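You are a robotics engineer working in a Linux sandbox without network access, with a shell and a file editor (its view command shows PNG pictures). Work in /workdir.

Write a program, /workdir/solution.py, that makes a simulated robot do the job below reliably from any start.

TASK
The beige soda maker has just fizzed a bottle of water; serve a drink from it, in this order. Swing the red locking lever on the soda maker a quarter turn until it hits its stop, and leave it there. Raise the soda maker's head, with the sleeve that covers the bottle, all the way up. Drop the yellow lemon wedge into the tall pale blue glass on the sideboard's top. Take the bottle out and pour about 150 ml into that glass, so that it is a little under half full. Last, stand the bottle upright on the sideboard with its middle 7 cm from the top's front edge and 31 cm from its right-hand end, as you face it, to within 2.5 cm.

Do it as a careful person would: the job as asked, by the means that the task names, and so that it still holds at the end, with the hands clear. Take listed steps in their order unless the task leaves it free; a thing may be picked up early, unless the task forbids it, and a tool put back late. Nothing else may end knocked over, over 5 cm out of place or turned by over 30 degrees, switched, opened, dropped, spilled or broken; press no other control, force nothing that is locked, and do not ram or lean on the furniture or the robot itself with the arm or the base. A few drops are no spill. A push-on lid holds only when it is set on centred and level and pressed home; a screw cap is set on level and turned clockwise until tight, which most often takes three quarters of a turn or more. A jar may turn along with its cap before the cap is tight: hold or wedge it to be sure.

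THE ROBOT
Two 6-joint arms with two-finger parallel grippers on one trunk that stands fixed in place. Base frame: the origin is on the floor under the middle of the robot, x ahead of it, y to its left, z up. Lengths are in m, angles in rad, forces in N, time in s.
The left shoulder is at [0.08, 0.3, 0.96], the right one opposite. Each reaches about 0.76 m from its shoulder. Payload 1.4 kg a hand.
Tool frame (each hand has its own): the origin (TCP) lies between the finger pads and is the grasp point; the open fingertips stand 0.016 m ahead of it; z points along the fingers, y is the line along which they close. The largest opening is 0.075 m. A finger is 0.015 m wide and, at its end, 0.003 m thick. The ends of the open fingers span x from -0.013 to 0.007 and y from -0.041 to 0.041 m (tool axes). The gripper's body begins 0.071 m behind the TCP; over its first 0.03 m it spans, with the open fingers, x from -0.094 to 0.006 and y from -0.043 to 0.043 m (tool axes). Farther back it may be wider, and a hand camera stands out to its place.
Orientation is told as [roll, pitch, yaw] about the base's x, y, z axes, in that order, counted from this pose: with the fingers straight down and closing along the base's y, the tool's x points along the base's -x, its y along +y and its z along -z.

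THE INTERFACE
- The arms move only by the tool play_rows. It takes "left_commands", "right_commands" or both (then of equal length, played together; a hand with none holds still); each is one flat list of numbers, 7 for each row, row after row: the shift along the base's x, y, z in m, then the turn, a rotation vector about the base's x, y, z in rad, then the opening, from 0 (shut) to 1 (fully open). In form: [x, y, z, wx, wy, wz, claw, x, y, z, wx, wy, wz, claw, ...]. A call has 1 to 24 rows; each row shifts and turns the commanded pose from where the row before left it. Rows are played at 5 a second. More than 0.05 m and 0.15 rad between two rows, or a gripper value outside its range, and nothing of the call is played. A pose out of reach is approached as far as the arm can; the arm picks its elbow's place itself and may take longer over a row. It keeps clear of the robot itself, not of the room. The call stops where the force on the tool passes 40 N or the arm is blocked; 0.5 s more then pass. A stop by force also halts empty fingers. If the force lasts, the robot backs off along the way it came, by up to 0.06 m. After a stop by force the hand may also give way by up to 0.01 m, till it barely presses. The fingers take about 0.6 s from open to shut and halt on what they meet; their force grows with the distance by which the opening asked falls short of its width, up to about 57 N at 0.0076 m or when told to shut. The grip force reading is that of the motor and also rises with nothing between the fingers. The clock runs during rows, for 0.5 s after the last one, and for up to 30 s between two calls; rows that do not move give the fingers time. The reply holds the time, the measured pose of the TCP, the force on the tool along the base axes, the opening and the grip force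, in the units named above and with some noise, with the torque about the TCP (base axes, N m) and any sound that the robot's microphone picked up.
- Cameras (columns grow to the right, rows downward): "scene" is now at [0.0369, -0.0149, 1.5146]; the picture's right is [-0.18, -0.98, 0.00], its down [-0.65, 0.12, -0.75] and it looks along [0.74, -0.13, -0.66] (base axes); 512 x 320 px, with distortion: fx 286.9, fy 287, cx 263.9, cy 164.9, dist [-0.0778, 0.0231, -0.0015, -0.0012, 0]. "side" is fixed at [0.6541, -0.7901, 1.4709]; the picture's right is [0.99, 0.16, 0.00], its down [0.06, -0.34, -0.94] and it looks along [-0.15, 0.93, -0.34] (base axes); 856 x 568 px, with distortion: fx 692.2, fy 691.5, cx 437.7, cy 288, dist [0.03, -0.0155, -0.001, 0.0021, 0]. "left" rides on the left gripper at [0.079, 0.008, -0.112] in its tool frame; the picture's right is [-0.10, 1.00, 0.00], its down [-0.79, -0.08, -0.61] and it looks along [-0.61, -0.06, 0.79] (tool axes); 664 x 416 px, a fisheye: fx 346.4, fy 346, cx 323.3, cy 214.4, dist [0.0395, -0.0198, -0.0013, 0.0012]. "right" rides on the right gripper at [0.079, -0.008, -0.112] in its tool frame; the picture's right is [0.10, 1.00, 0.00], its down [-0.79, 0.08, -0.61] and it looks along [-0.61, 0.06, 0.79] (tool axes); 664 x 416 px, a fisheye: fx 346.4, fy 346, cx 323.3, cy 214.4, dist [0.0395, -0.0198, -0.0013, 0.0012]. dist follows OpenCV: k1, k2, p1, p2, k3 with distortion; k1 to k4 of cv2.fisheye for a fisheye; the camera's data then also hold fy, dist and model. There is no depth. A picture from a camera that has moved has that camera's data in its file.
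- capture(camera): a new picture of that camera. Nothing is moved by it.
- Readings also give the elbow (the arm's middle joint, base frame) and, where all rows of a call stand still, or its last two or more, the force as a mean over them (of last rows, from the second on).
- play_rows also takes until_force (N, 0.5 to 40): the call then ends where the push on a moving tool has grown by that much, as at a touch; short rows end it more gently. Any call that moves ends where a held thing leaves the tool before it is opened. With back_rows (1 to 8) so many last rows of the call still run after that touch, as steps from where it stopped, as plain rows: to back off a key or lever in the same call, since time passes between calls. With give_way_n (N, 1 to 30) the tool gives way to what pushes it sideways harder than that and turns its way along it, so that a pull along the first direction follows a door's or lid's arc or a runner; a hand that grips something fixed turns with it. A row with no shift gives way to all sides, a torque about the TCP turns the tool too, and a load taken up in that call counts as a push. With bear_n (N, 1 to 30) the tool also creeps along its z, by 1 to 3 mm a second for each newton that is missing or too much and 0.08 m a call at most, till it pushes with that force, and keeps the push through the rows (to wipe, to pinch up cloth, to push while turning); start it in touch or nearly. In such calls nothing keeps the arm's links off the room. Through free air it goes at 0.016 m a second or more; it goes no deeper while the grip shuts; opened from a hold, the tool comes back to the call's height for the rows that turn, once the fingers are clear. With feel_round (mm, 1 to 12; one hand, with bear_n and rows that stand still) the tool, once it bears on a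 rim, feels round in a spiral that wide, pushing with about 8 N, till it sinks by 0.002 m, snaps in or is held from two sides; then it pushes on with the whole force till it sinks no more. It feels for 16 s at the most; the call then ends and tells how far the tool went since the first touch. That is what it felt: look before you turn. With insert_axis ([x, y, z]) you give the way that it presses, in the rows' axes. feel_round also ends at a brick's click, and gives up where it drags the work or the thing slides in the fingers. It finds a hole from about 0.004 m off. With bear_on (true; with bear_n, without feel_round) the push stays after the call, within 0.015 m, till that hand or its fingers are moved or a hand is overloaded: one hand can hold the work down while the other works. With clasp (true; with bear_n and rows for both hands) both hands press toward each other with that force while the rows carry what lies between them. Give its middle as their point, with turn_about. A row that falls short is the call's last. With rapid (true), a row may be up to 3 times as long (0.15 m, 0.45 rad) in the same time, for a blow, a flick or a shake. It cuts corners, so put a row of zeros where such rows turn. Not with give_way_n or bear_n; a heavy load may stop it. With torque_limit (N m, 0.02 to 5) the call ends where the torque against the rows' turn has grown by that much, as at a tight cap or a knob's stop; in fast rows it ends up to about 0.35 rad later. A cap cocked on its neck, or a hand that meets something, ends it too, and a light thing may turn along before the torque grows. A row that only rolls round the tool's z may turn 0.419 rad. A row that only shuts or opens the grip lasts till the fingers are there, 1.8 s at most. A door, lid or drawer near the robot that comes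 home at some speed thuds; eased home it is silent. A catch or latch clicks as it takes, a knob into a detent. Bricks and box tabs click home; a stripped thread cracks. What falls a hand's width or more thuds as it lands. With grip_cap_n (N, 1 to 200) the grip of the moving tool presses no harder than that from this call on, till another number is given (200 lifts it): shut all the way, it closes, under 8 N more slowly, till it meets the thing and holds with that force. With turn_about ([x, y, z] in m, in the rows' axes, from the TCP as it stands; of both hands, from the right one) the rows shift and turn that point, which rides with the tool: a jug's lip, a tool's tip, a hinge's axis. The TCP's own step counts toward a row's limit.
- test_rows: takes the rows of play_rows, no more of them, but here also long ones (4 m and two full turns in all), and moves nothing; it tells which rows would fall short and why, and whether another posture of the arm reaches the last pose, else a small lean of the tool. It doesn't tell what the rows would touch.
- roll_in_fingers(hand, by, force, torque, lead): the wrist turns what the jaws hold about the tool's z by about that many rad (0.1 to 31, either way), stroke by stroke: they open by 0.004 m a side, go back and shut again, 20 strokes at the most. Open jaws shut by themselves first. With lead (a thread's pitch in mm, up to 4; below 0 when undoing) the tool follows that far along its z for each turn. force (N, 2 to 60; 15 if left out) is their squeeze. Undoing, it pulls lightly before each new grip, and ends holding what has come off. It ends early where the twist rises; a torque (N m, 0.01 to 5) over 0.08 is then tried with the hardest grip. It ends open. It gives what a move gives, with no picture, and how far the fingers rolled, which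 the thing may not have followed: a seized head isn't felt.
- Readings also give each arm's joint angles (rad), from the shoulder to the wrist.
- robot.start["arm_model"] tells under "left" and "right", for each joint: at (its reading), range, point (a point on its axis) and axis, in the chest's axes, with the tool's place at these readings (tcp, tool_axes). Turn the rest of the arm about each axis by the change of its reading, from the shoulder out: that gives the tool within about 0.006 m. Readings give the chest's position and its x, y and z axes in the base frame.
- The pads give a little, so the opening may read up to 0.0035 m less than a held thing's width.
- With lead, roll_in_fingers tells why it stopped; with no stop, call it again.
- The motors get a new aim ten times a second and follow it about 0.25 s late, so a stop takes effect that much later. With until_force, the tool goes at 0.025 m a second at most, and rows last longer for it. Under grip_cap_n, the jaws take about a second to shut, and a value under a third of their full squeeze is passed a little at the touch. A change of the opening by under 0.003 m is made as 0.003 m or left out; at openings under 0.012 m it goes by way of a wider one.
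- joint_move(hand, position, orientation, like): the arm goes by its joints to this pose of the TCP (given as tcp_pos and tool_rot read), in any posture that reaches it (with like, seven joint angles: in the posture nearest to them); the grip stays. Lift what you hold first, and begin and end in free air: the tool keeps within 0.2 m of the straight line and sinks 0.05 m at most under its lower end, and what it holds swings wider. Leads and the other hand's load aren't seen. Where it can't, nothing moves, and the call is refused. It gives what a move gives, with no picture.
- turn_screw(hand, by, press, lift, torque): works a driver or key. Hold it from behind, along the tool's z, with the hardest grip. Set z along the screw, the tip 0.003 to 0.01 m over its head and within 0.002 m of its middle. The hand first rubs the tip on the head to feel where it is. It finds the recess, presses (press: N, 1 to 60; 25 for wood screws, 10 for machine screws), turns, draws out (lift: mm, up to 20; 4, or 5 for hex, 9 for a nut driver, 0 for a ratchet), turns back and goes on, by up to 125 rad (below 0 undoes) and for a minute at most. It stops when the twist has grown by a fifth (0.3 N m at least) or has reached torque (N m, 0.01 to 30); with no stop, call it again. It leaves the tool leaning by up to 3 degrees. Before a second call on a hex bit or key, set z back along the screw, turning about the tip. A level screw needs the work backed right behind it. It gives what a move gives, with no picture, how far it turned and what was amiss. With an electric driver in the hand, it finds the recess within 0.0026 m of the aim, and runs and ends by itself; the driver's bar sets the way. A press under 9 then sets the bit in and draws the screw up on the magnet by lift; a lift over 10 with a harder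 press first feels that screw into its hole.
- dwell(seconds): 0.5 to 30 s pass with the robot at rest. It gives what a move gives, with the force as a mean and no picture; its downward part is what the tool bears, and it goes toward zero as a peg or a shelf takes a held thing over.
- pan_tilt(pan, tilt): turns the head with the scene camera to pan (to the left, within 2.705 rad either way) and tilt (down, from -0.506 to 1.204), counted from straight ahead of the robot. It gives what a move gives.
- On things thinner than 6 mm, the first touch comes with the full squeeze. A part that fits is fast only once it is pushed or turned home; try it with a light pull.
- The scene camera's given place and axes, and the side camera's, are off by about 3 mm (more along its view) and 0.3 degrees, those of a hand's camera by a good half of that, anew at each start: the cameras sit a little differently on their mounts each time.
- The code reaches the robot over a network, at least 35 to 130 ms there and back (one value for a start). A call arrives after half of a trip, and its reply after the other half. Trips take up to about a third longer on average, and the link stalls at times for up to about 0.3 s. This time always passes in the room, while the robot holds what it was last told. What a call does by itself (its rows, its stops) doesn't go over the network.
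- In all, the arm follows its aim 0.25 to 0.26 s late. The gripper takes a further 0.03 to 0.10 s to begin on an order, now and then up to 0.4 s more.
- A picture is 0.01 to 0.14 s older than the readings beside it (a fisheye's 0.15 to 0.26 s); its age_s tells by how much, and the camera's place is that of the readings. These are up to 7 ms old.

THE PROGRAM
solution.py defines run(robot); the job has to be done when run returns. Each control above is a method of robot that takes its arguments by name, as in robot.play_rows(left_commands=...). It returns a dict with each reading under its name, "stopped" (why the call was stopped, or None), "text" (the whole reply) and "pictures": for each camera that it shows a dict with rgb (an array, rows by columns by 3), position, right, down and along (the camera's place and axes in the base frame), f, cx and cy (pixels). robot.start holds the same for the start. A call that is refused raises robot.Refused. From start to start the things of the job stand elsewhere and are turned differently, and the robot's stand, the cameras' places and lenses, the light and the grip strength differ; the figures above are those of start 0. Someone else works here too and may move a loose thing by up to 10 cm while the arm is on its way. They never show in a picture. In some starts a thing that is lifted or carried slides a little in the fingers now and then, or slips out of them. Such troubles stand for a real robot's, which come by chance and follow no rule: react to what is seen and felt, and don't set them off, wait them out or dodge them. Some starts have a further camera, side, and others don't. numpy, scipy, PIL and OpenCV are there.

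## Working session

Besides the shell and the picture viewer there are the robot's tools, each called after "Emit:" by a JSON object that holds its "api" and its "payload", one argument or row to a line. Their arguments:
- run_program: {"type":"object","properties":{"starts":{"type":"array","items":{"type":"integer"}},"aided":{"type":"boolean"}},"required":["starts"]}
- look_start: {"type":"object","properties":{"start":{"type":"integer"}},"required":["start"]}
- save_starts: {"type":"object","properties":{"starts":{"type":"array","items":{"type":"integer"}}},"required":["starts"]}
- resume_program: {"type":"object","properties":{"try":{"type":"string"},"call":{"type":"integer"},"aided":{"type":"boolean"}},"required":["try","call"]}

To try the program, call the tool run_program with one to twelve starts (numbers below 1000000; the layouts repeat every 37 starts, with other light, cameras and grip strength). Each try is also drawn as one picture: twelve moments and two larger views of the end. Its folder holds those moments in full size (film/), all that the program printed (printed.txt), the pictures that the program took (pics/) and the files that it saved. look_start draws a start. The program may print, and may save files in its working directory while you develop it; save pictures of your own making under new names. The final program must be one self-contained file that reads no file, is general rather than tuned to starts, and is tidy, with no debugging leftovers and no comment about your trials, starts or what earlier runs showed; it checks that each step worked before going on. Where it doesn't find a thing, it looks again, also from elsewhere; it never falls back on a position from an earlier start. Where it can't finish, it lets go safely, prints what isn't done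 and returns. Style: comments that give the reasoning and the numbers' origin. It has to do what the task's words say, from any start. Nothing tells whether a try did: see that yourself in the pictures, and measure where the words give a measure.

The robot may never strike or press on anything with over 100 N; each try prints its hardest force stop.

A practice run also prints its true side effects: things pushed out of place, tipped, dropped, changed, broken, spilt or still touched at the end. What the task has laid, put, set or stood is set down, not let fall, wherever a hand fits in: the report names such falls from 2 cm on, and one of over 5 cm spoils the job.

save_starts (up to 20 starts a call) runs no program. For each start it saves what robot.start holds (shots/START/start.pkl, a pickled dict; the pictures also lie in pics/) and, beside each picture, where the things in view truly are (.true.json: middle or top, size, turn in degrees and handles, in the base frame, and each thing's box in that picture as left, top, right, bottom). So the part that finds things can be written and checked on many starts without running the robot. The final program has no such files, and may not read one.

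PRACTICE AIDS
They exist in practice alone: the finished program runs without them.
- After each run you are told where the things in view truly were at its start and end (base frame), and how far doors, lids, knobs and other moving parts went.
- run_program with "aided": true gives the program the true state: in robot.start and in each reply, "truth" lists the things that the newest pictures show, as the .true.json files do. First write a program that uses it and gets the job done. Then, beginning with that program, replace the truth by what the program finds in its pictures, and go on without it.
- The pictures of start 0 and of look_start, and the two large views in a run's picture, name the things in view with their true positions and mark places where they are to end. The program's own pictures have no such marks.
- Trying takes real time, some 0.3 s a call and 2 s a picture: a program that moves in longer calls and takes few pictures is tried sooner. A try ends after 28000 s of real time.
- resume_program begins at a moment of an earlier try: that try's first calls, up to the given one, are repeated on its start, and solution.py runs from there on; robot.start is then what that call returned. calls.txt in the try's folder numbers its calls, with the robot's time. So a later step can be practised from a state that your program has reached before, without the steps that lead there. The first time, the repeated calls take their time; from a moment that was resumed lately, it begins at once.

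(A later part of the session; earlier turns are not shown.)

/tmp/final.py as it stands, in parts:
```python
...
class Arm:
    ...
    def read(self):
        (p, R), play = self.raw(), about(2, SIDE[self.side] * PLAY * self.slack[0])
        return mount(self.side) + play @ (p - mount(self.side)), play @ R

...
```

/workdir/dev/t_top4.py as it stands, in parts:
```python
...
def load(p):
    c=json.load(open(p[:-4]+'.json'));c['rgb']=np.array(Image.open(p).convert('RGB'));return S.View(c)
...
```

Emit:
{"api": "run_program", "payload": {
  "starts": [588,564,560,567]
}}

```text
start 588: the program ran to its end; ended at 182 s after 143 calls; force stops 0; side effects: none; picture: runs/058_start588/film.png
truly, at the start (base frame, m): soda maker catch middle [0.671, -0.082, 1.176], turned to 0.0 degrees (shut 0.0, open 90.0); soda maker head middle [0.674, -0.009, 1.132], slid to 0.135 (shut 0.0, open 0.138); lemon wedge middle [0.706, 0.146, 0.867], turned 135.0 degrees; tall glass middle [0.463, -0.097, 0.925], turned 92.0 degrees; soda bottle middle [0.673, -0.008, 0.989], turned 135.0 degrees; sideboard top [0.969, 0.671, 0.86], turned 135.0 degrees; lid middle [0.566, -0.212, 0.868], turned 135.0 degrees; linen cupboard drawer middle [0.583, 0.124, 0.733], slid to 0.0 (shut 0.0, open 0.304)
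truly, at the end (base frame, m): soda maker catch middle [0.662, -0.081, 1.176], turned to 90.0 degrees (shut 0.0, open 90.0); soda maker head middle [0.669, -0.008, 1.267], slid to 0.0001 (shut 0.0, open 0.138); lemon wedge middle [0.46, -0.105, 0.878], turned 133.0 degrees; tall glass middle [0.463, -0.097, 0.925], turned 92.0 degrees; soda bottle middle [0.479, 0.168, 0.975], turned 150.0 degrees; sideboard top [0.969, 0.671, 0.86], turned 135.0 degrees
truly, parts that move: soda maker catch turns from 0 (shut) to 90 (open) degrees: 0 at the start, 0 to 90 on the way, 90 at the end; soda maker head slides from 0 (shut) to 138 (open) mm: 135 at the start, 0 to 135 on the way, 0.1 at the end; linen cupboard drawer slides from 0 (shut) to 304 (open) mm: 0 at the start, 0 to 0 on the way, 0 at the end; fizz button slides from 0 (shut) to 3 (open) mm: -0 at the start, -0 to -0 on the way, -0 at the end; filter spigot turns from 0 (shut) to 60 (open) degrees: 0 at the start, 0 to 0 on the way, 0 at the end; dispenser knob turns from 0 (shut) to 360 (open) degrees: 0 at the start, 0 to 0 on the way, 0 at the end
swing25 squee48 lift_79 serve116 pour_162 put_b182 | seen 150 ml, bottle 397 -> 239 w904

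start 564: the program ran to its end; ended at 195 s after 152 calls; force stops 0; side effects: none; picture: runs/058_start564/film.png
truly, at the start (base frame, m): soda maker catch middle [0.706, 0.086, 1.176], turned to 0.0 degrees (shut 0.0, open 90.0); soda maker head middle [0.657, 0.139, 1.132], slid to 0.135 (shut 0.0, open 0.138); lemon wedge middle [0.49, 0.38, 0.867], turned 96.0 degrees; tall glass middle [0.621, -0.039, 0.925], turned -69.0 degrees; soda bottle middle [0.656, 0.139, 0.989], turned 180.0 degrees; sideboard top [0.511, 0.76, 0.86], turned -180.0 degrees; filter spigot middle [0.644, 0.399, 1.044], turned to 0.0 degrees (shut 0.0, open 60.0); linen cupboard drawer middle [0.624, 0.1, 0.733], slid to 0.0 (shut 0.0, open 0.304); water filter middle [0.734, 0.399, 0.99], turned -90.0 degrees; dispenser knob middle [0.606, 0.62, 1.026], turned to 0.0 degrees (shut 0.0, open 360.0); fizz button middle [0.661, 0.139, 1.159], slid to -0.0 (shut 0.0, open 0.003); soda maker middle [0.701, 0.139, 1.08], turned -90.0 degrees; cereal dispenser middle [0.676, 0.62, 1.035], turned -90.0 degrees; filter reservoir middle [0.756, 0.399, 1.145], turned -90.0 degrees
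truly, at the end (base frame, m): soda maker catch middle [0.699, 0.082, 1.176], turned to 89.8 degrees (shut 0.0, open 90.0); soda maker head middle [0.655, 0.14, 1.267], slid to 0.0001 (shut 0.0, open 0.138); lemon wedge middle [0.611, -0.038, 0.876], turned 87.0 degrees; tall glass middle [0.621, -0.039, 0.925], turned -69.0 degrees; soda bottle middle [0.518, 0.074, 0.975], turned 169.0 degrees; sideboard top [0.511, 0.76, 0.86], turned -180.0 degrees; dispenser knob middle [0.606, 0.62, 1.026], turned to 0.0 degrees (shut 0.0, open 360.0); filter spigot middle [0.644, 0.399, 1.044], turned to 0.0 degrees (shut 0.0, open 60.0)
truly, parts that move: soda maker catch turns from 0 (shut) to 90 (open) degrees: 0 at the start, 0 to 90 on the way, 89.8 at the end; soda maker head slides from 0 (shut) to 138 (open) mm: 135 at the start, 0 to 135 on the way, 0.1 at the end; filter spigot turns from 0 (shut) to 60 (open) degrees: 0 at the start, 0 to 0 on the way, 0 at the end; linen cupboard drawer slides from 0 (shut) to 304 (open) mm: 0 at the start, 0 to 0 on the way, 0 at the end; dispenser knob turns from 0 (shut) to 360 (open) degrees: 0 at the start, 0 to 0 on the way, 0 at the end; fizz button slides from 0 (shut) to 3 (open) mm: -0 at the start, -0 to -0 on the way, -0 at the end; ice button slides from 0 (shut) to 3 (open) mm: -0 at the start, -0 to -0 on the way, -0 at the end; china cupboard drawer slides from 0 (shut) to 304 (open) mm: 0 at the start, 0 to 0 on the way, 0 at the end
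swing22 swing39 squee60 lift_90 serve129 pour_177 put_b194 | seen 150 ml, bottle 401 -> 244 w980

start 560: the program ran to its end; ended at 175 s after 136 calls; force stops 0; side effects: none; picture: runs/058_start560/film.png
truly, at the start (base frame, m): soda maker catch middle [0.706, 0.006, 1.176], turned to 0.0 degrees (shut 0.0, open 90.0); soda maker head middle [0.657, 0.059, 1.132], slid to 0.135 (shut 0.0, open 0.138); lemon wedge middle [0.529, 0.091, 0.867], turned 88.0 degrees; tall glass middle [0.546, -0.105, 0.925], turned 180.0 degrees; soda bottle middle [0.656, 0.059, 0.989], turned 180.0 degrees; sideboard top [0.511, 0.81, 0.86], turned -180.0 degrees; filter spigot middle [0.644, 0.319, 1.044], turned to 0.0 degrees (shut 0.0, open 60.0); linen cupboard drawer middle [0.624, 0.15, 0.733], slid to 0.0 (shut 0.0, open 0.304); water filter middle [0.734, 0.319, 0.99], turned -90.0 degrees; filter reservoir middle [0.756, 0.319, 1.145], turned -90.0 degrees; fizz button middle [0.661, 0.059, 1.159], slid to -0.0 (shut 0.0, open 0.003); dispenser knob middle [0.606, 0.67, 1.026], turned to 0.0 degrees (shut 0.0, open 360.0)
truly, at the end (base frame, m): soda maker catch middle [0.699, 0.001, 1.176], turned to 90.0 degrees (shut 0.0, open 90.0); soda maker head middle [0.655, 0.06, 1.267], slid to 0.0001 (shut 0.0, open 0.138); lemon wedge middle [0.542, -0.119, 0.878], turned 163.0 degrees; tall glass middle [0.546, -0.105, 0.925], turned 180.0 degrees; soda bottle middle [0.526, 0.111, 0.975], turned 178.0 degrees; sideboard top [0.511, 0.81, 0.86], turned -180.0 degrees; dispenser knob middle [0.606, 0.67, 1.026], turned to 0.0 degrees (shut 0.0, open 360.0); filter spigot middle [0.644, 0.319, 1.044], turned to 0.0 degrees (shut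 0.0, open 60.0); cereal dispenser middle [0.676, 0.67, 1.035], turned -90.0 degrees
truly, parts that move: soda maker catch turns from 0 (shut) to 90 (open) degrees: 0 at the start, 0 to 90 on the way, 90 at the end; soda maker head slides from 0 (shut) to 138 (open) mm: 135 at the start, 0 to 135 on the way, 0.1 at the end; filter spigot turns from 0 (shut) to 60 (open) degrees: 0 at the start, 0 to 0 on the way, 0 at the end; linen cupboard drawer slides from 0 (shut) to 304 (open) mm: 0 at the start, 0 to 0 on the way, 0 at the end; fizz button slides from 0 (shut) to 3 (open) mm: -0 at the start, -0 to -0 on the way, -0 at the end; dispenser knob turns from 0 (shut) to 360 (open) degrees: 0 at the start, 0 to 0 on the way, 0 at the end
swing25 squee46 lift_78 serve115 pour_160 put_b175 | seen 154 ml, bottle 399 -> 241 w902

start 567: the program ran to its end; ended at 199 s after 157 calls; force stops 0; side effects: spilled 21 ml or g; something was spilt; picture: runs/058_start567/film.png
truly, at the start (base frame, m): soda maker catch middle [0.688, -0.098, 1.176], turned to 0.0 degrees (shut 0.0, open 90.0); soda maker head middle [0.691, -0.025, 1.132], slid to 0.135 (shut 0.0, open 0.138); lemon wedge middle [0.678, 0.201, 0.867], turned 106.0 degrees; tall glass middle [0.595, -0.182, 0.925], turned 84.0 degrees; soda bottle middle [0.691, -0.025, 0.989], turned 135.0 degrees; sideboard top [1.04, 0.53, 0.86], turned 135.0 degrees; lid middle [0.636, -0.354, 0.868], turned 135.0 degrees; linen cupboard drawer middle [0.653, -0.017, 0.733], slid to 0.0 (shut 0.0, open 0.304)
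truly, at the end (base frame, m): soda maker catch middle [0.68, -0.098, 1.176], turned to 90.0 degrees (shut 0.0, open 90.0); soda maker head middle [0.688, -0.025, 1.267], slid to 0.0001 (shut 0.0, open 0.138); lemon wedge middle [0.593, -0.182, 0.876], turned -3.0 degrees; tall glass middle [0.595, -0.182, 0.925], turned 84.0 degrees; soda bottle middle [0.551, 0.031, 0.975], turned 139.0 degrees; sideboard top [1.04, 0.53, 0.86], turned 135.0 degrees
truly, parts that move: soda maker catch turns from 0 (shut) to 90 (open) degrees: 0 at the start, 0 to 90 on the way, 90 at the end; soda maker head slides from 0 (shut) to 138 (open) mm: 135 at the start, 0 to 135 on the way, 0.1 at the end; linen cupboard drawer slides from 0 (shut) to 304 (open) mm: 0 at the start, 0 to 0 on the way, 0 at the end; fizz button slides from 0 (shut) to 3 (open) mm: -0 at the start, -0 to -0 on the way, -0 at the end; filter spigot turns from 0 (shut) to 60 (open) degrees: 0 at the start, 0 to 0 on the way, 0 at the end; dispenser knob turns from 0 (shut) to 360 (open) degrees: 0 at the start, 0 to 0 on the way, 0 at the end
swing25 squee45 lift_76 serve113 pour_159 put_b172 put_b199 | seen 142 ml, bottle 392 -> 227 w1075
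```

```bash
cd /workdir && cp /tmp/final_057.py solution.py && cmp solution.py runs/057_start588/solution.py && sed -n '/BEGIN pour/,$p' runs/058_start567/log.txt | cut -c1-260; ls runs/058_start567
```

```text
[66 113s w383] BEGIN pour_drink
[67 113s w384]     bottle_holds 391.82571894102705
[67 113s w384]   plan_take r c0.42 room 15 spare 48 p [ 684  -23 1094] az 14 pitch 8 wyaw -13 roll -2 gap 0.075 
[69 117s w400]     camera_error score 0.71 n 526 shift [0 1 1] turn [-0.1 -0.2 -0.3]
[69 117s w400]       learn r cap 27 moved [0 0 1] total [-17   7  25] [ 4.8 -4.7 -1.5] at [ 604  -40 1089]
[70 120s w407]     trim miss [ 0 -1  2] [0.2 0.2 0.1] lead [0 1 1]
[71 120s w411]     camera_error score 0.67 n 514 shift [-1 -6  0] turn [-0.   0.1 -0.2]
[71 120s w411]       learn r cap 28 moved [-1 -6  0] total [-19   3  25] [ 4.7 -4.6 -1.7] at [ 654  -35 1092]
[73 122s w420]     trim miss [ 0  0 -1] [-0.  -0.  -0.2] lead [0 0 2]
[74 124s w424]     set_gap 0.000 -> 0.0365 F 57.3 miss [ 0  0 -1]
[75 127s w439]   plan_pour r c0.13 room 34 spare 54 p [ 545  -73 1110] az 22 pitch 8 wyaw -4 roll -1 gap 0.035 hand=-1
[77 128s w448]     sight_grip mouth [-1  0 -1] swivel 2.1 gap 0.0360 tilt 
[79 131s w458]     tilt_to 30.0 miss [ 1 -1  5] [ 0.2 -1.9 -0.5] bottle 
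[80 132s w462]     tilt_to 55.0 miss [ 1 -1  3] [-0.4 -1.7 -0.6] bottle 
[81 132s w466]     tilt_to 71.6 miss [ 4 -3  6] [-0.2 -1.9 -1.4] bottle 
[82 132s w470]     camera_error score 0.67 n 1150 shift [-6 -9  1] turn [0.4 0.6 1.5]
[82 132s w470]       learn r cap 30 moved [-5 -6  0] total [-14  -1  24] [ 2.3 -4.7 -0.8] at [ 572 -160 1052]
[83 132s w477]     sight_grip mouth [ 0 -7 -3] swivel 36.9 gap 0.0360 tilt 
[85 136s w489]     tilt_to 78.6 miss [5 0 6] [-1.  -4.6  0.3] bottle 
[86 137s w498]     trim miss [0 0 0] [-0.1 -0.2 -0. ] lead [4 0 8]
[87 138s w509]     tilt_to 83.6 miss [-2 -1 -3] [-0.1  0.3  0. ] bottle 
[88 138s w514]       learn r cap 32 moved [ 2 -4  1] total [-11  -2  16] [ 0.2 -3.3 -1.3] at [ 588 -170 1047]
[88 138s w514]     watch_glass None cap 32
[89 139s w526]     tilt_to 85.1 miss [-2  1  2] [ 0.  -0.2 -0. ] bottle 
[90 139s w529]       learn r cap 33 moved [ 0 -1  0] total [-12  -2  15] [ 0.5 -3.2 -1.4] at [ 586 -168 1041]
[90 139s w529]     watch_glass None cap 33
[91 140s w541]     tilt_to 86.6 miss [-2  0  0] [-0.2 -0.1 -0.2] bottle 
[92 140s w545]       learn r cap 34 moved [-1  1 -1] total [-13  -2  14] [ 0.6 -3.  -1.4] at [ 585 -166 1042]
[92 140s w545]     watch_glass None cap 34
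[93 141s w558]     tilt_to 87.3 miss [-1 -2  2] [ 0.  -0.4 -0.4] bottle 
[94 141s w562]       learn r cap 35 moved [0 0 0] total [-13  -2  14] [ 0.6 -3.  -1.4] at [ 585 -166 1041]
[94 141s w562]     watch_glass None cap 35
[95 142s w575]     tilt_to 88.0 miss [-2  0  2] [-0.1 -0.7 -0.2] bottle 
[96 142s w579]       learn r cap 36 moved [0 0 1] total [-13  -2  15] [ 0.6 -3.1 -1.5] at [ 586 -167 1042]
[96 142s w579]     watch_glass None cap 36
[97 143s w593]     tilt_to 88.7 miss [-3  0 -1] [-0.3 -0.4 -0.2] bottle 
[98 143s w599]       learn r cap 37 moved [0 0 0] total [-13  -1  15] [ 0.6 -3.1 -1.5] at [ 587 -167 1044]
[98 143s w599]     watch_glass None cap 37
[99 144s w616]     tilt_to 89.4 miss [-2 -1 -1] [-0.  -0.  -0.3] bottle 
[100 144s w621]       learn r cap 38 moved [0 0 0] total [-13  -2  15] [ 0.6 -3.1 -1.6] at [ 586 -167 1045]
[100 144s w621]     watch_glass None cap 38
[101 145s w641]     tilt_to 90.1 miss [-2 -1 -2] [-0.2 -0.1 -0.5] bottle 
[102 145s w646]       learn r cap 39 moved [ 0  0 -1] total [-13  -2  13] [ 0.5 -2.8 -1.7] at [ 586 -167 1044]
[102 145s w646]     watch_glass 27 cap 39
[103 146s w661]     tilt_to 90.7 miss [-2 -2 -2] [-0.4 -0.2 -0.5] bottle 
[104 146s w666]       learn r cap 40 moved [0 0 1] total [-13  -2  14] [ 0.5 -3.4 -1.7] at [ 587 -166 1047]
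[104 146s w666]     watch_glass 37 cap 40
[105 147s w684]     tilt_to 91.3 miss [-2 -1 -2] [-0.4  0.1 -0.7] bottle 
[106 147s w689]       learn r cap 41 moved [-1  0  2] total [-14  -2  16] [ 0.6 -3.2 -1.8] at [ 585 -167 1047]
[106 147s w689]     watch_glass 48 cap 41
[107 148s w705]     tilt_to 91.9 miss [-1 -1 -3] [-0.4 -0.2 -0.5] bottle 
[108 148s w710]       learn r cap 42 moved [0 0 0] total [-15  -2  16] [ 0.6 -3.1 -1.7] at [ 585 -166 1047]
[108 148s w710]     watch_glass 73 cap 42
[109 149s w727]     tilt_to 92.5 miss [-3 -1 -6] [-0.9  0.2 -0.3] bottle 
[110 149s w732]       learn r cap 43 moved [ 0  0 -3] total [-15  -2  13] [ 0.4 -2.7 -1.8] at [ 586 -167 1047]
[110 149s w732]     watch_glass 89 cap 43
[111 150s w750]     tilt_to 93.1 miss [-2 -1 -6] [-0.8 -0.  -0.5] bottle 
[112 150s w754]       learn r cap 44 moved [2 0 1] total [-14  -1  14] [ 0.8 -3.3 -1.9] at [ 588 -166 1051]
[112 150s w754]     watch_glass 113 cap 44
[113 151s w771]     tilt_to 93.1 miss [-1 -2 -5] [-1.3 -0.  -0.9] bottle 
[114 151s w778]       learn r cap 45 moved [0 0 1] total [-14  -1  15] [ 0.6 -3.2 -1.9] at [ 585 -166 1050]
[114 151s w778]     watch_glass 125 cap 45
[115 152s w793]     tilt_to 93.1 miss [-1 -2 -7] [-1.3 -0.2 -1. ] bottle 
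[116 152s w798]       learn r cap 46 moved [ 0 -1  0] total [-14  -2  15] [ 0.4 -3.3 -2. ] at [ 585 -166 1050]
[116 152s w798]     watch_glass 138 cap 46
[117 153s w814]     tilt_to 85.1 miss [ 0 -2 -6] [-1.8  0.  -1.1] bottle 
[119 154s w832]       learn r cap 47 moved [0 1 1] total [-13  -1  15] [ 0.6 -3.  -2. ] at [ 583 -164 1050]
[119 154s w832]     watch_glass 142 cap 47
[121 156s w852]     tilt_to 55.0 miss [ 0 -2 -1] [ 0.1  1.4 -0.5] bottle 
[122 157s w861]     tilt_to 30.0 miss [3 0 6] [ 1.2  0.5 -0.7] bottle 
[124 159s w875]     tilt_to 0.0 miss [4 3 6] [ 2.4  0.8 -1.1] bottle 
[124 159s w875] END pour_drink | 
[124 159s w875] BEGIN put_bottle_in_place
[124 159s w875]   plan_stand NONE
[124 159s w875]   plan_stand_aside r c0.01 room 82 spare 63 p [ 481  -54 1085] az 29 pitch -29 wyaw -1 roll 1 gap 0.075 
[126 160s w889]     camera_error score 0.81 n 317 shift [ 0 17 -6] turn [-0.1  0.1  0.7]
[126 160s w889]       learn r cap 48 moved [-1 18 -6] total [-7 11 14] [ 3.7 -3.4 -2. ] at [ 478  -36 1121]
[127 160s w897]     sight_grip mouth [3 1 2] swivel 35.7 gap 0.0348 tilt 
[129 163s w907]     trim miss [0 1 2] [0.3 0.  0.2] lead [ 7  4 13]
[130 163s w911]     camera_error score 0.80 n 279 shift [-2 -3  0] turn [ 0.1 -0.7 -0.4]
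[130 163s w911]       learn r cap 50 moved [-2 -4  2] total [-8  7 15] [ 3.5 -4.3 -2.4] at [ 481  -67 1108]
[132 167s w924]     set_gap 0.075 -> 0.0746 F 0.0 miss [-7 -4 -4]
[135 172s w955]     find_near [525 -36 860] | 
[135 172s w955] END put_bottle_in_place | 
[135 172s w955] BEGIN put_bottle_in_place
[135 172s w955]   plan_take r c0.11 room 80 spare 74 p [ 518  -40 1080] az 30 pitch 8 wyaw -0 roll -0 gap 0.075 
[137 176s w978]     camera_error score 0.71 n 366 shift [-4  0  7] turn [-1.1  0.1  0.4]
[137 176s w978]       learn r cap 52 moved [-4  3  6] total [-24   3  27] [ 4.6 -2.8 -0.3] at [ 451  -70 1094]
[140 179s w998]     trim miss [ 0  0 -2] [0.  0.4 0.1] lead [0 0 0]
[141 179s w1001]     camera_error score 0.72 n 353 shift [ 4 -3 -1] turn [ 0.  -0.2 -0.2]
[141 179s w1001]       learn r cap 53 moved [ 3 -3  0] total [-21   2  26] [ 4.5 -3.2 -0.6] at [ 496  -58 1081]
[143 182s w1016]     trim miss [ 0 -1  0] [-0.2 -0.3 -0.1] lead [0 0 2]
[144 184s w1020]     set_gap 0.000 -> 0.0358 F 57.8 miss [ 0 -1  0]
[145 185s w1025]   plan_stand r c0.06 room 29 spare 79 p [ 551   31 1080] az 34 pitch 8 wyaw -0 roll -0 gap 0.075 
[148 188s w1035]     camera_error score 0.79 n 373 shift [ 3  1 -1] turn [-0.5  0.3 -0.3]
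[148 188s w1035]       learn r cap 54 moved [ 4  2 -2] total [-19   5  24] [ 4.2 -2.6 -1. ] at [ 554   33 1114]
[149 188s w1040]     sight_grip mouth [2 1 0] swivel -1.1 gap 0.0346 tilt 
[150 190s w1044]     trim miss [1 0 3] [ 0.8 -1.5  0.2] lead [0 0 2]
[151 190s w1047]     camera_error score 0.79 n 356 shift [ 3 -1  1] turn [-0.1 -0.5  0.1]
[151 190s w1047]       learn r cap 56 moved [ 2 -1  2] total [-18   4  27] [ 4.2 -3.1 -0.8] at [ 553   31 1098]
[153 194s w1059]     set_gap 0.075 -> 0.0746 F 0.0 miss [0 0 2]
[156 199s w1074]     find_near [554  35 860] | 
[156 199s w1074] END put_bottle_in_place | 
[157 199s w1075]     bottle_holds 226.97221524022902
[157 199s w1075] FINISH 
calls.txt
cap01_scene_look_for.pkl
cap02_scene_look_for.pkl
cap03_scene_look_for.pkl
cap04_scene_look_for.pkl
cap05_scene_.pkl
cap06_right_fix.pkl
cap07_right_fix.pkl
cap08_right_measure.pkl
cap09_right_fix.pkl
cap10_right_fix.pkl
cap11_right_measure.pkl
cap12_right_measure.pkl
cap13_left_fix.pkl
cap14_left_fix.pkl
cap15_left_measure.pkl
cap16_scene_look_for.pkl
cap17_scene_.pkl
cap18_scene_look_for.pkl
cap19_scene_look_for.pkl
cap20_left_fix.pkl
cap21_left_sight_lemon.pkl
cap22_left_sight_lemon.pkl
cap23_left_fix_by_glass.pkl
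cap24_left_fix_by_glass.pkl
cap25_scene_look_for.pkl
cap26_scene_look_for.pkl
cap27_right_fix.pkl
cap28_right_fix.pkl
cap29_right_sight_grip.pkl
cap30_right_fix_by_glass.pkl
cap31_right_sight_grip.pkl
cap32_right_watch_glass.pkl
cap33_right_watch_glass.pkl
cap34_right_watch_glass.pkl
cap35_right_watch_glass.pkl
cap36_right_watch_glass.pkl
cap37_right_watch_glass.pkl
cap38_right_watch_glass.pkl
cap39_right_watch_glass.pkl
cap40_right_watch_glass.pkl
cap41_right_watch_glass.pkl
cap42_right_watch_glass.pkl
cap43_right_watch_glass.pkl
cap44_right_watch_glass.pkl
cap45_right_watch_glass.pkl
cap46_right_watch_glass.pkl
cap47_right_watch_glass.pkl
cap48_right_fix.pkl
cap49_right_sight_grip.pkl
cap50_right_fix.pkl
cap51_scene_look_for.pkl
cap52_right_fix.pkl
cap53_right_fix.pkl
cap54_right_fix.pkl
cap55_right_sight_grip.pkl
cap56_right_fix.pkl
cap57_scene_look_for.pkl
cap58_scene_.pkl
film
film.png
log.txt
pics
printed.txt
raw.txt
solution.py
states.pkl
```

View /workdir/runs/058_start567/film.png

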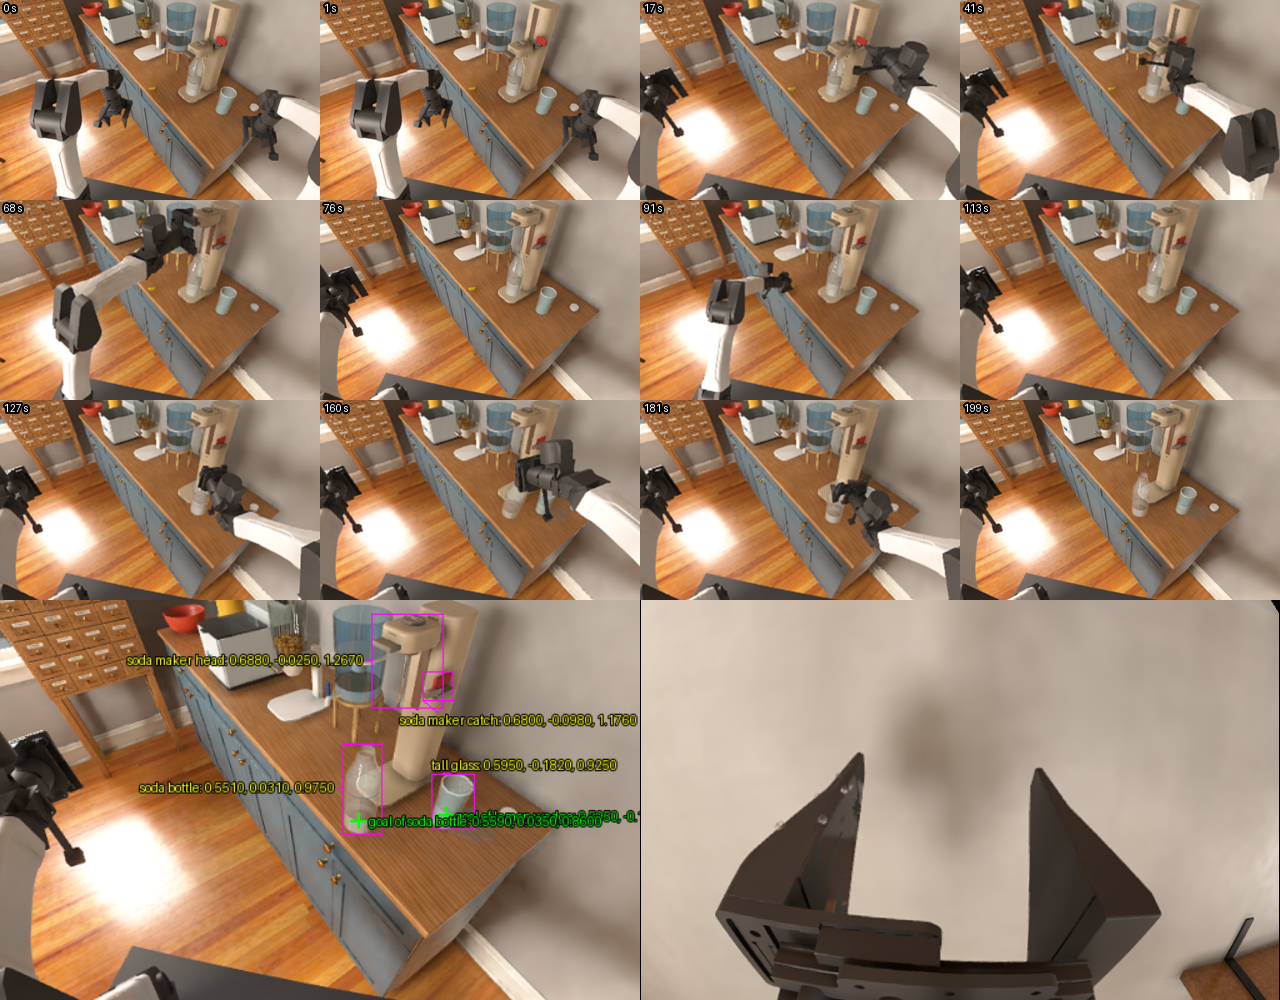

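```bash
cd /workdir && python3 -c "
from PIL import Image
import pickle,glob
import numpy as np
ns=[29,30,31,32,38,40,42,44,47]
ims=[Image.fromarray(np.asarray(pickle.load(open(glob.glob('runs/058_start567/cap%02d_*'%n)[0],'rb'))['cam']['rgb']).astype('uint8')) for n in ns]
w,h=ims[0].size
s=Image.new('RGB',(w*3,h*3))
for i,im in enumerate(ims): s.paste(im,((i%3)*w,(i//3)*h))
s.save('v/b.png'); print(s.size)
"
python3 - <<'E'
import glob,re
rows=[]
for f in sorted(glob.glob('/workdir/runs/*/log.txt')):
    if int(f.split('/')[-2][:3])<40: continue
    L=open(f).read().split('\n')
    for i,l in enumerate(L):
        if 'sight_grip' in l and any('tilt_to' in x for x in L[i-4:i]) and any('tilt_to' in x for x in L[i+1:i+2]):
            m=re.search(r'mouth \[(.*?)\] swivel ([-\d.]+) gap ([\d.]+)',l)
            prev=[x for x in L[:i] if 'sight_grip' in x]
            pm=re.search(r'mouth \[(.*?)\] swivel ([-\d.]+) gap ([\d.]+)',prev[-1]) if prev else None
            nxt=[x for x in L[i+1:] if 'sight_grip' in x]
            nm=re.search(r'mouth \[(.*?)\] swivel ([-\d.]+) gap ([\d.]+)',nxt[0]) if nxt else None
            pl=[x for x in L[:i] if 'plan_pour' in x]
            F=[x for x in L[:i] if 'set_gap 0.000' in x]
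            if m: rows.append((float(m[2]),f.split('/')[-2],m[1],m[3],pm and pm.groups(),nm and nm[2],pl and re.search(r'plan_pour (\w).*(hand=.*)',pl[-1]).groups(), F and re.search(r'F ([\d.]+)',F[-1])[1]))
rows.sort()
print(len(rows))
import numpy as np
print(np.percentile([r[0] for r in rows],[5,25,50,75,90,95,100]))
for r in rows[-25:]: print(r)
E
```

```text
(1992, 1248)
70
[-0.4    1.625  3.55   7.125 14.42  19.82  37.2  ]
(5.9, '058_start588', ' 4 -1 -7', '0.0345', (' 0 -1 -1', '2.6', '0.0348'), '3.7', ('l', 'hand=1'), '53.6')
(6.0, '054_start524', '-2  1  1', '0.0355', (' 1  0 -3', '10.0', '0.0355'), '6.9', ('r', 'hand=1'), '59.3')
(6.1, '045_start27', ' 3 -1 -5', '0.0348', (' 4  0 -5', '4.0', '0.0344'), '6.3', ('l', 'hand=1'), '49.9')
(6.4, '044_start17', '3 2 0', '0.0347', ('0 0 0', '0.0', '0.0350'), '9.8', ('r', 'hand=1'), '54.7')
(6.6, '044_start28', '5 1 0', '0.0347', ('-1 -1  0', '2.7', '0.0347'), '9.9', ('l', 'hand=1'), '52.6')
(6.8, '042_start14', '-3  3  0', '0.0347', ('-2  2  0', '6.2', '0.0347'), '6.0', ('r', 'hand=1'), '52.4')
(6.9, '044_start12', ' 3 -1  0', '0.0347', ('-1  0  1', '7.5', '0.0349'), '6.9', ('r', 'hand=-1'), '57.9')
(7.2, '045_start8', ' 4 -1 -1', '0.0344', ('0 0 0', '0.0', '0.0344'), '13.0', ('l', 'hand=1'), '60.1')
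(7.8, '054_start538', ' 5 -2  0', '0.0347', (' 4 -3  0', '1.9', '0.0349'), '7.7', ('r', 'hand=1'), '58.8')
(8.7, '054_start532', '-3  1 -1', '0.0347', ('-1 -1 -4', '3.6', '0.0366'), '11.0', ('r', 'hand=1'), '53.3')
(8.8, '053_start480', ' 1 -1 -2', '0.0346', (' 3 -1 -5', '2.2', '0.0349'), '11.2', ('l', 'hand=1'), '50.3')
(9.1, '053_start456', '-1 -1 -9', '0.0346', (' 1  1 -8', '7.3', '0.0346'), '7.9', ('l', 'hand=1'), '57.4')
(11.5, '052_start420', ' 4  2 -7', '0.0346', (' 6  0 -7', '1.9', '0.0346'), '16.2', ('l', 'hand=1'), '54.9')
(11.9, '050_start394', '-4 -2 -1', '0.0347', ('-1  0 -3', '1.6', '0.0354'), '15.1', ('l', 'hand=1'), '57.2')
(12.1, '052_start455', ' 0 -2 -2', '0.0347', (' 1  1 -4', '0.9', '0.0355'), '13.3', ('r', 'hand=-1'), '49.5')
(12.3, '054_start535', '10  2 -7', '0.0347', (' 5  0 -4', '7.4', '0.0347'), '12.4', ('r', 'hand=1'), '55.1')
(12.9, '052_start418', '-4 -1 -1', '0.0347', (' 0  0 -3', '2.4', '0.0357'), '13.9', ('r', 'hand=-1'), '45.8')
(14.1, '053_start445', '-1 -1  0', '0.0350', (' 1  1 -4', '2.1', '0.0354'), '16.5', ('l', 'hand=-1'), '55.9')
(17.3, '058_start560', '-2  0  3', '0.0349', ('1 0 2', '0.0', '0.0355'), '26.0', ('r', 'hand=-1'), '55.5')
(18.5, '045_start25', ' 3  1 -7', '0.0348', (' 2  0 -6', '3.8', '0.0353'), '12.6', ('l', 'hand=-1'), '58.8')
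(18.5, '050_start399', '-1  0  1', '0.0346', ('1 0 1', '0.3', '0.0355'), '17.8', ('r', 'hand=-1'), '59.3')
(20.9, '052_start436', ' 1 -3  1', '0.0342', ('0 0 4', '2.6', '0.0354'), '18.0', ('r', 'hand=-1'), '59.4')
(29.2, '050_start402', ' 2 -3 -3', '0.0350', (' 3  0 -4', '6.2', '0.0357'), '32.2', ('r', 'hand=-1'), '51.9')
(36.9, '058_start567', ' 0 -7 -3', '0.0360', ('-1  0 -1', '2.1', '0.0360'), '35.7', ('r', 'hand=-1'), '57.3')
(37.2, '054_start523', '-3 -5  7', '0.0348', ('-2  1 -1', '6.4', '0.0359'), '37.0', ('r', 'hand=-1'), '55.8')
```

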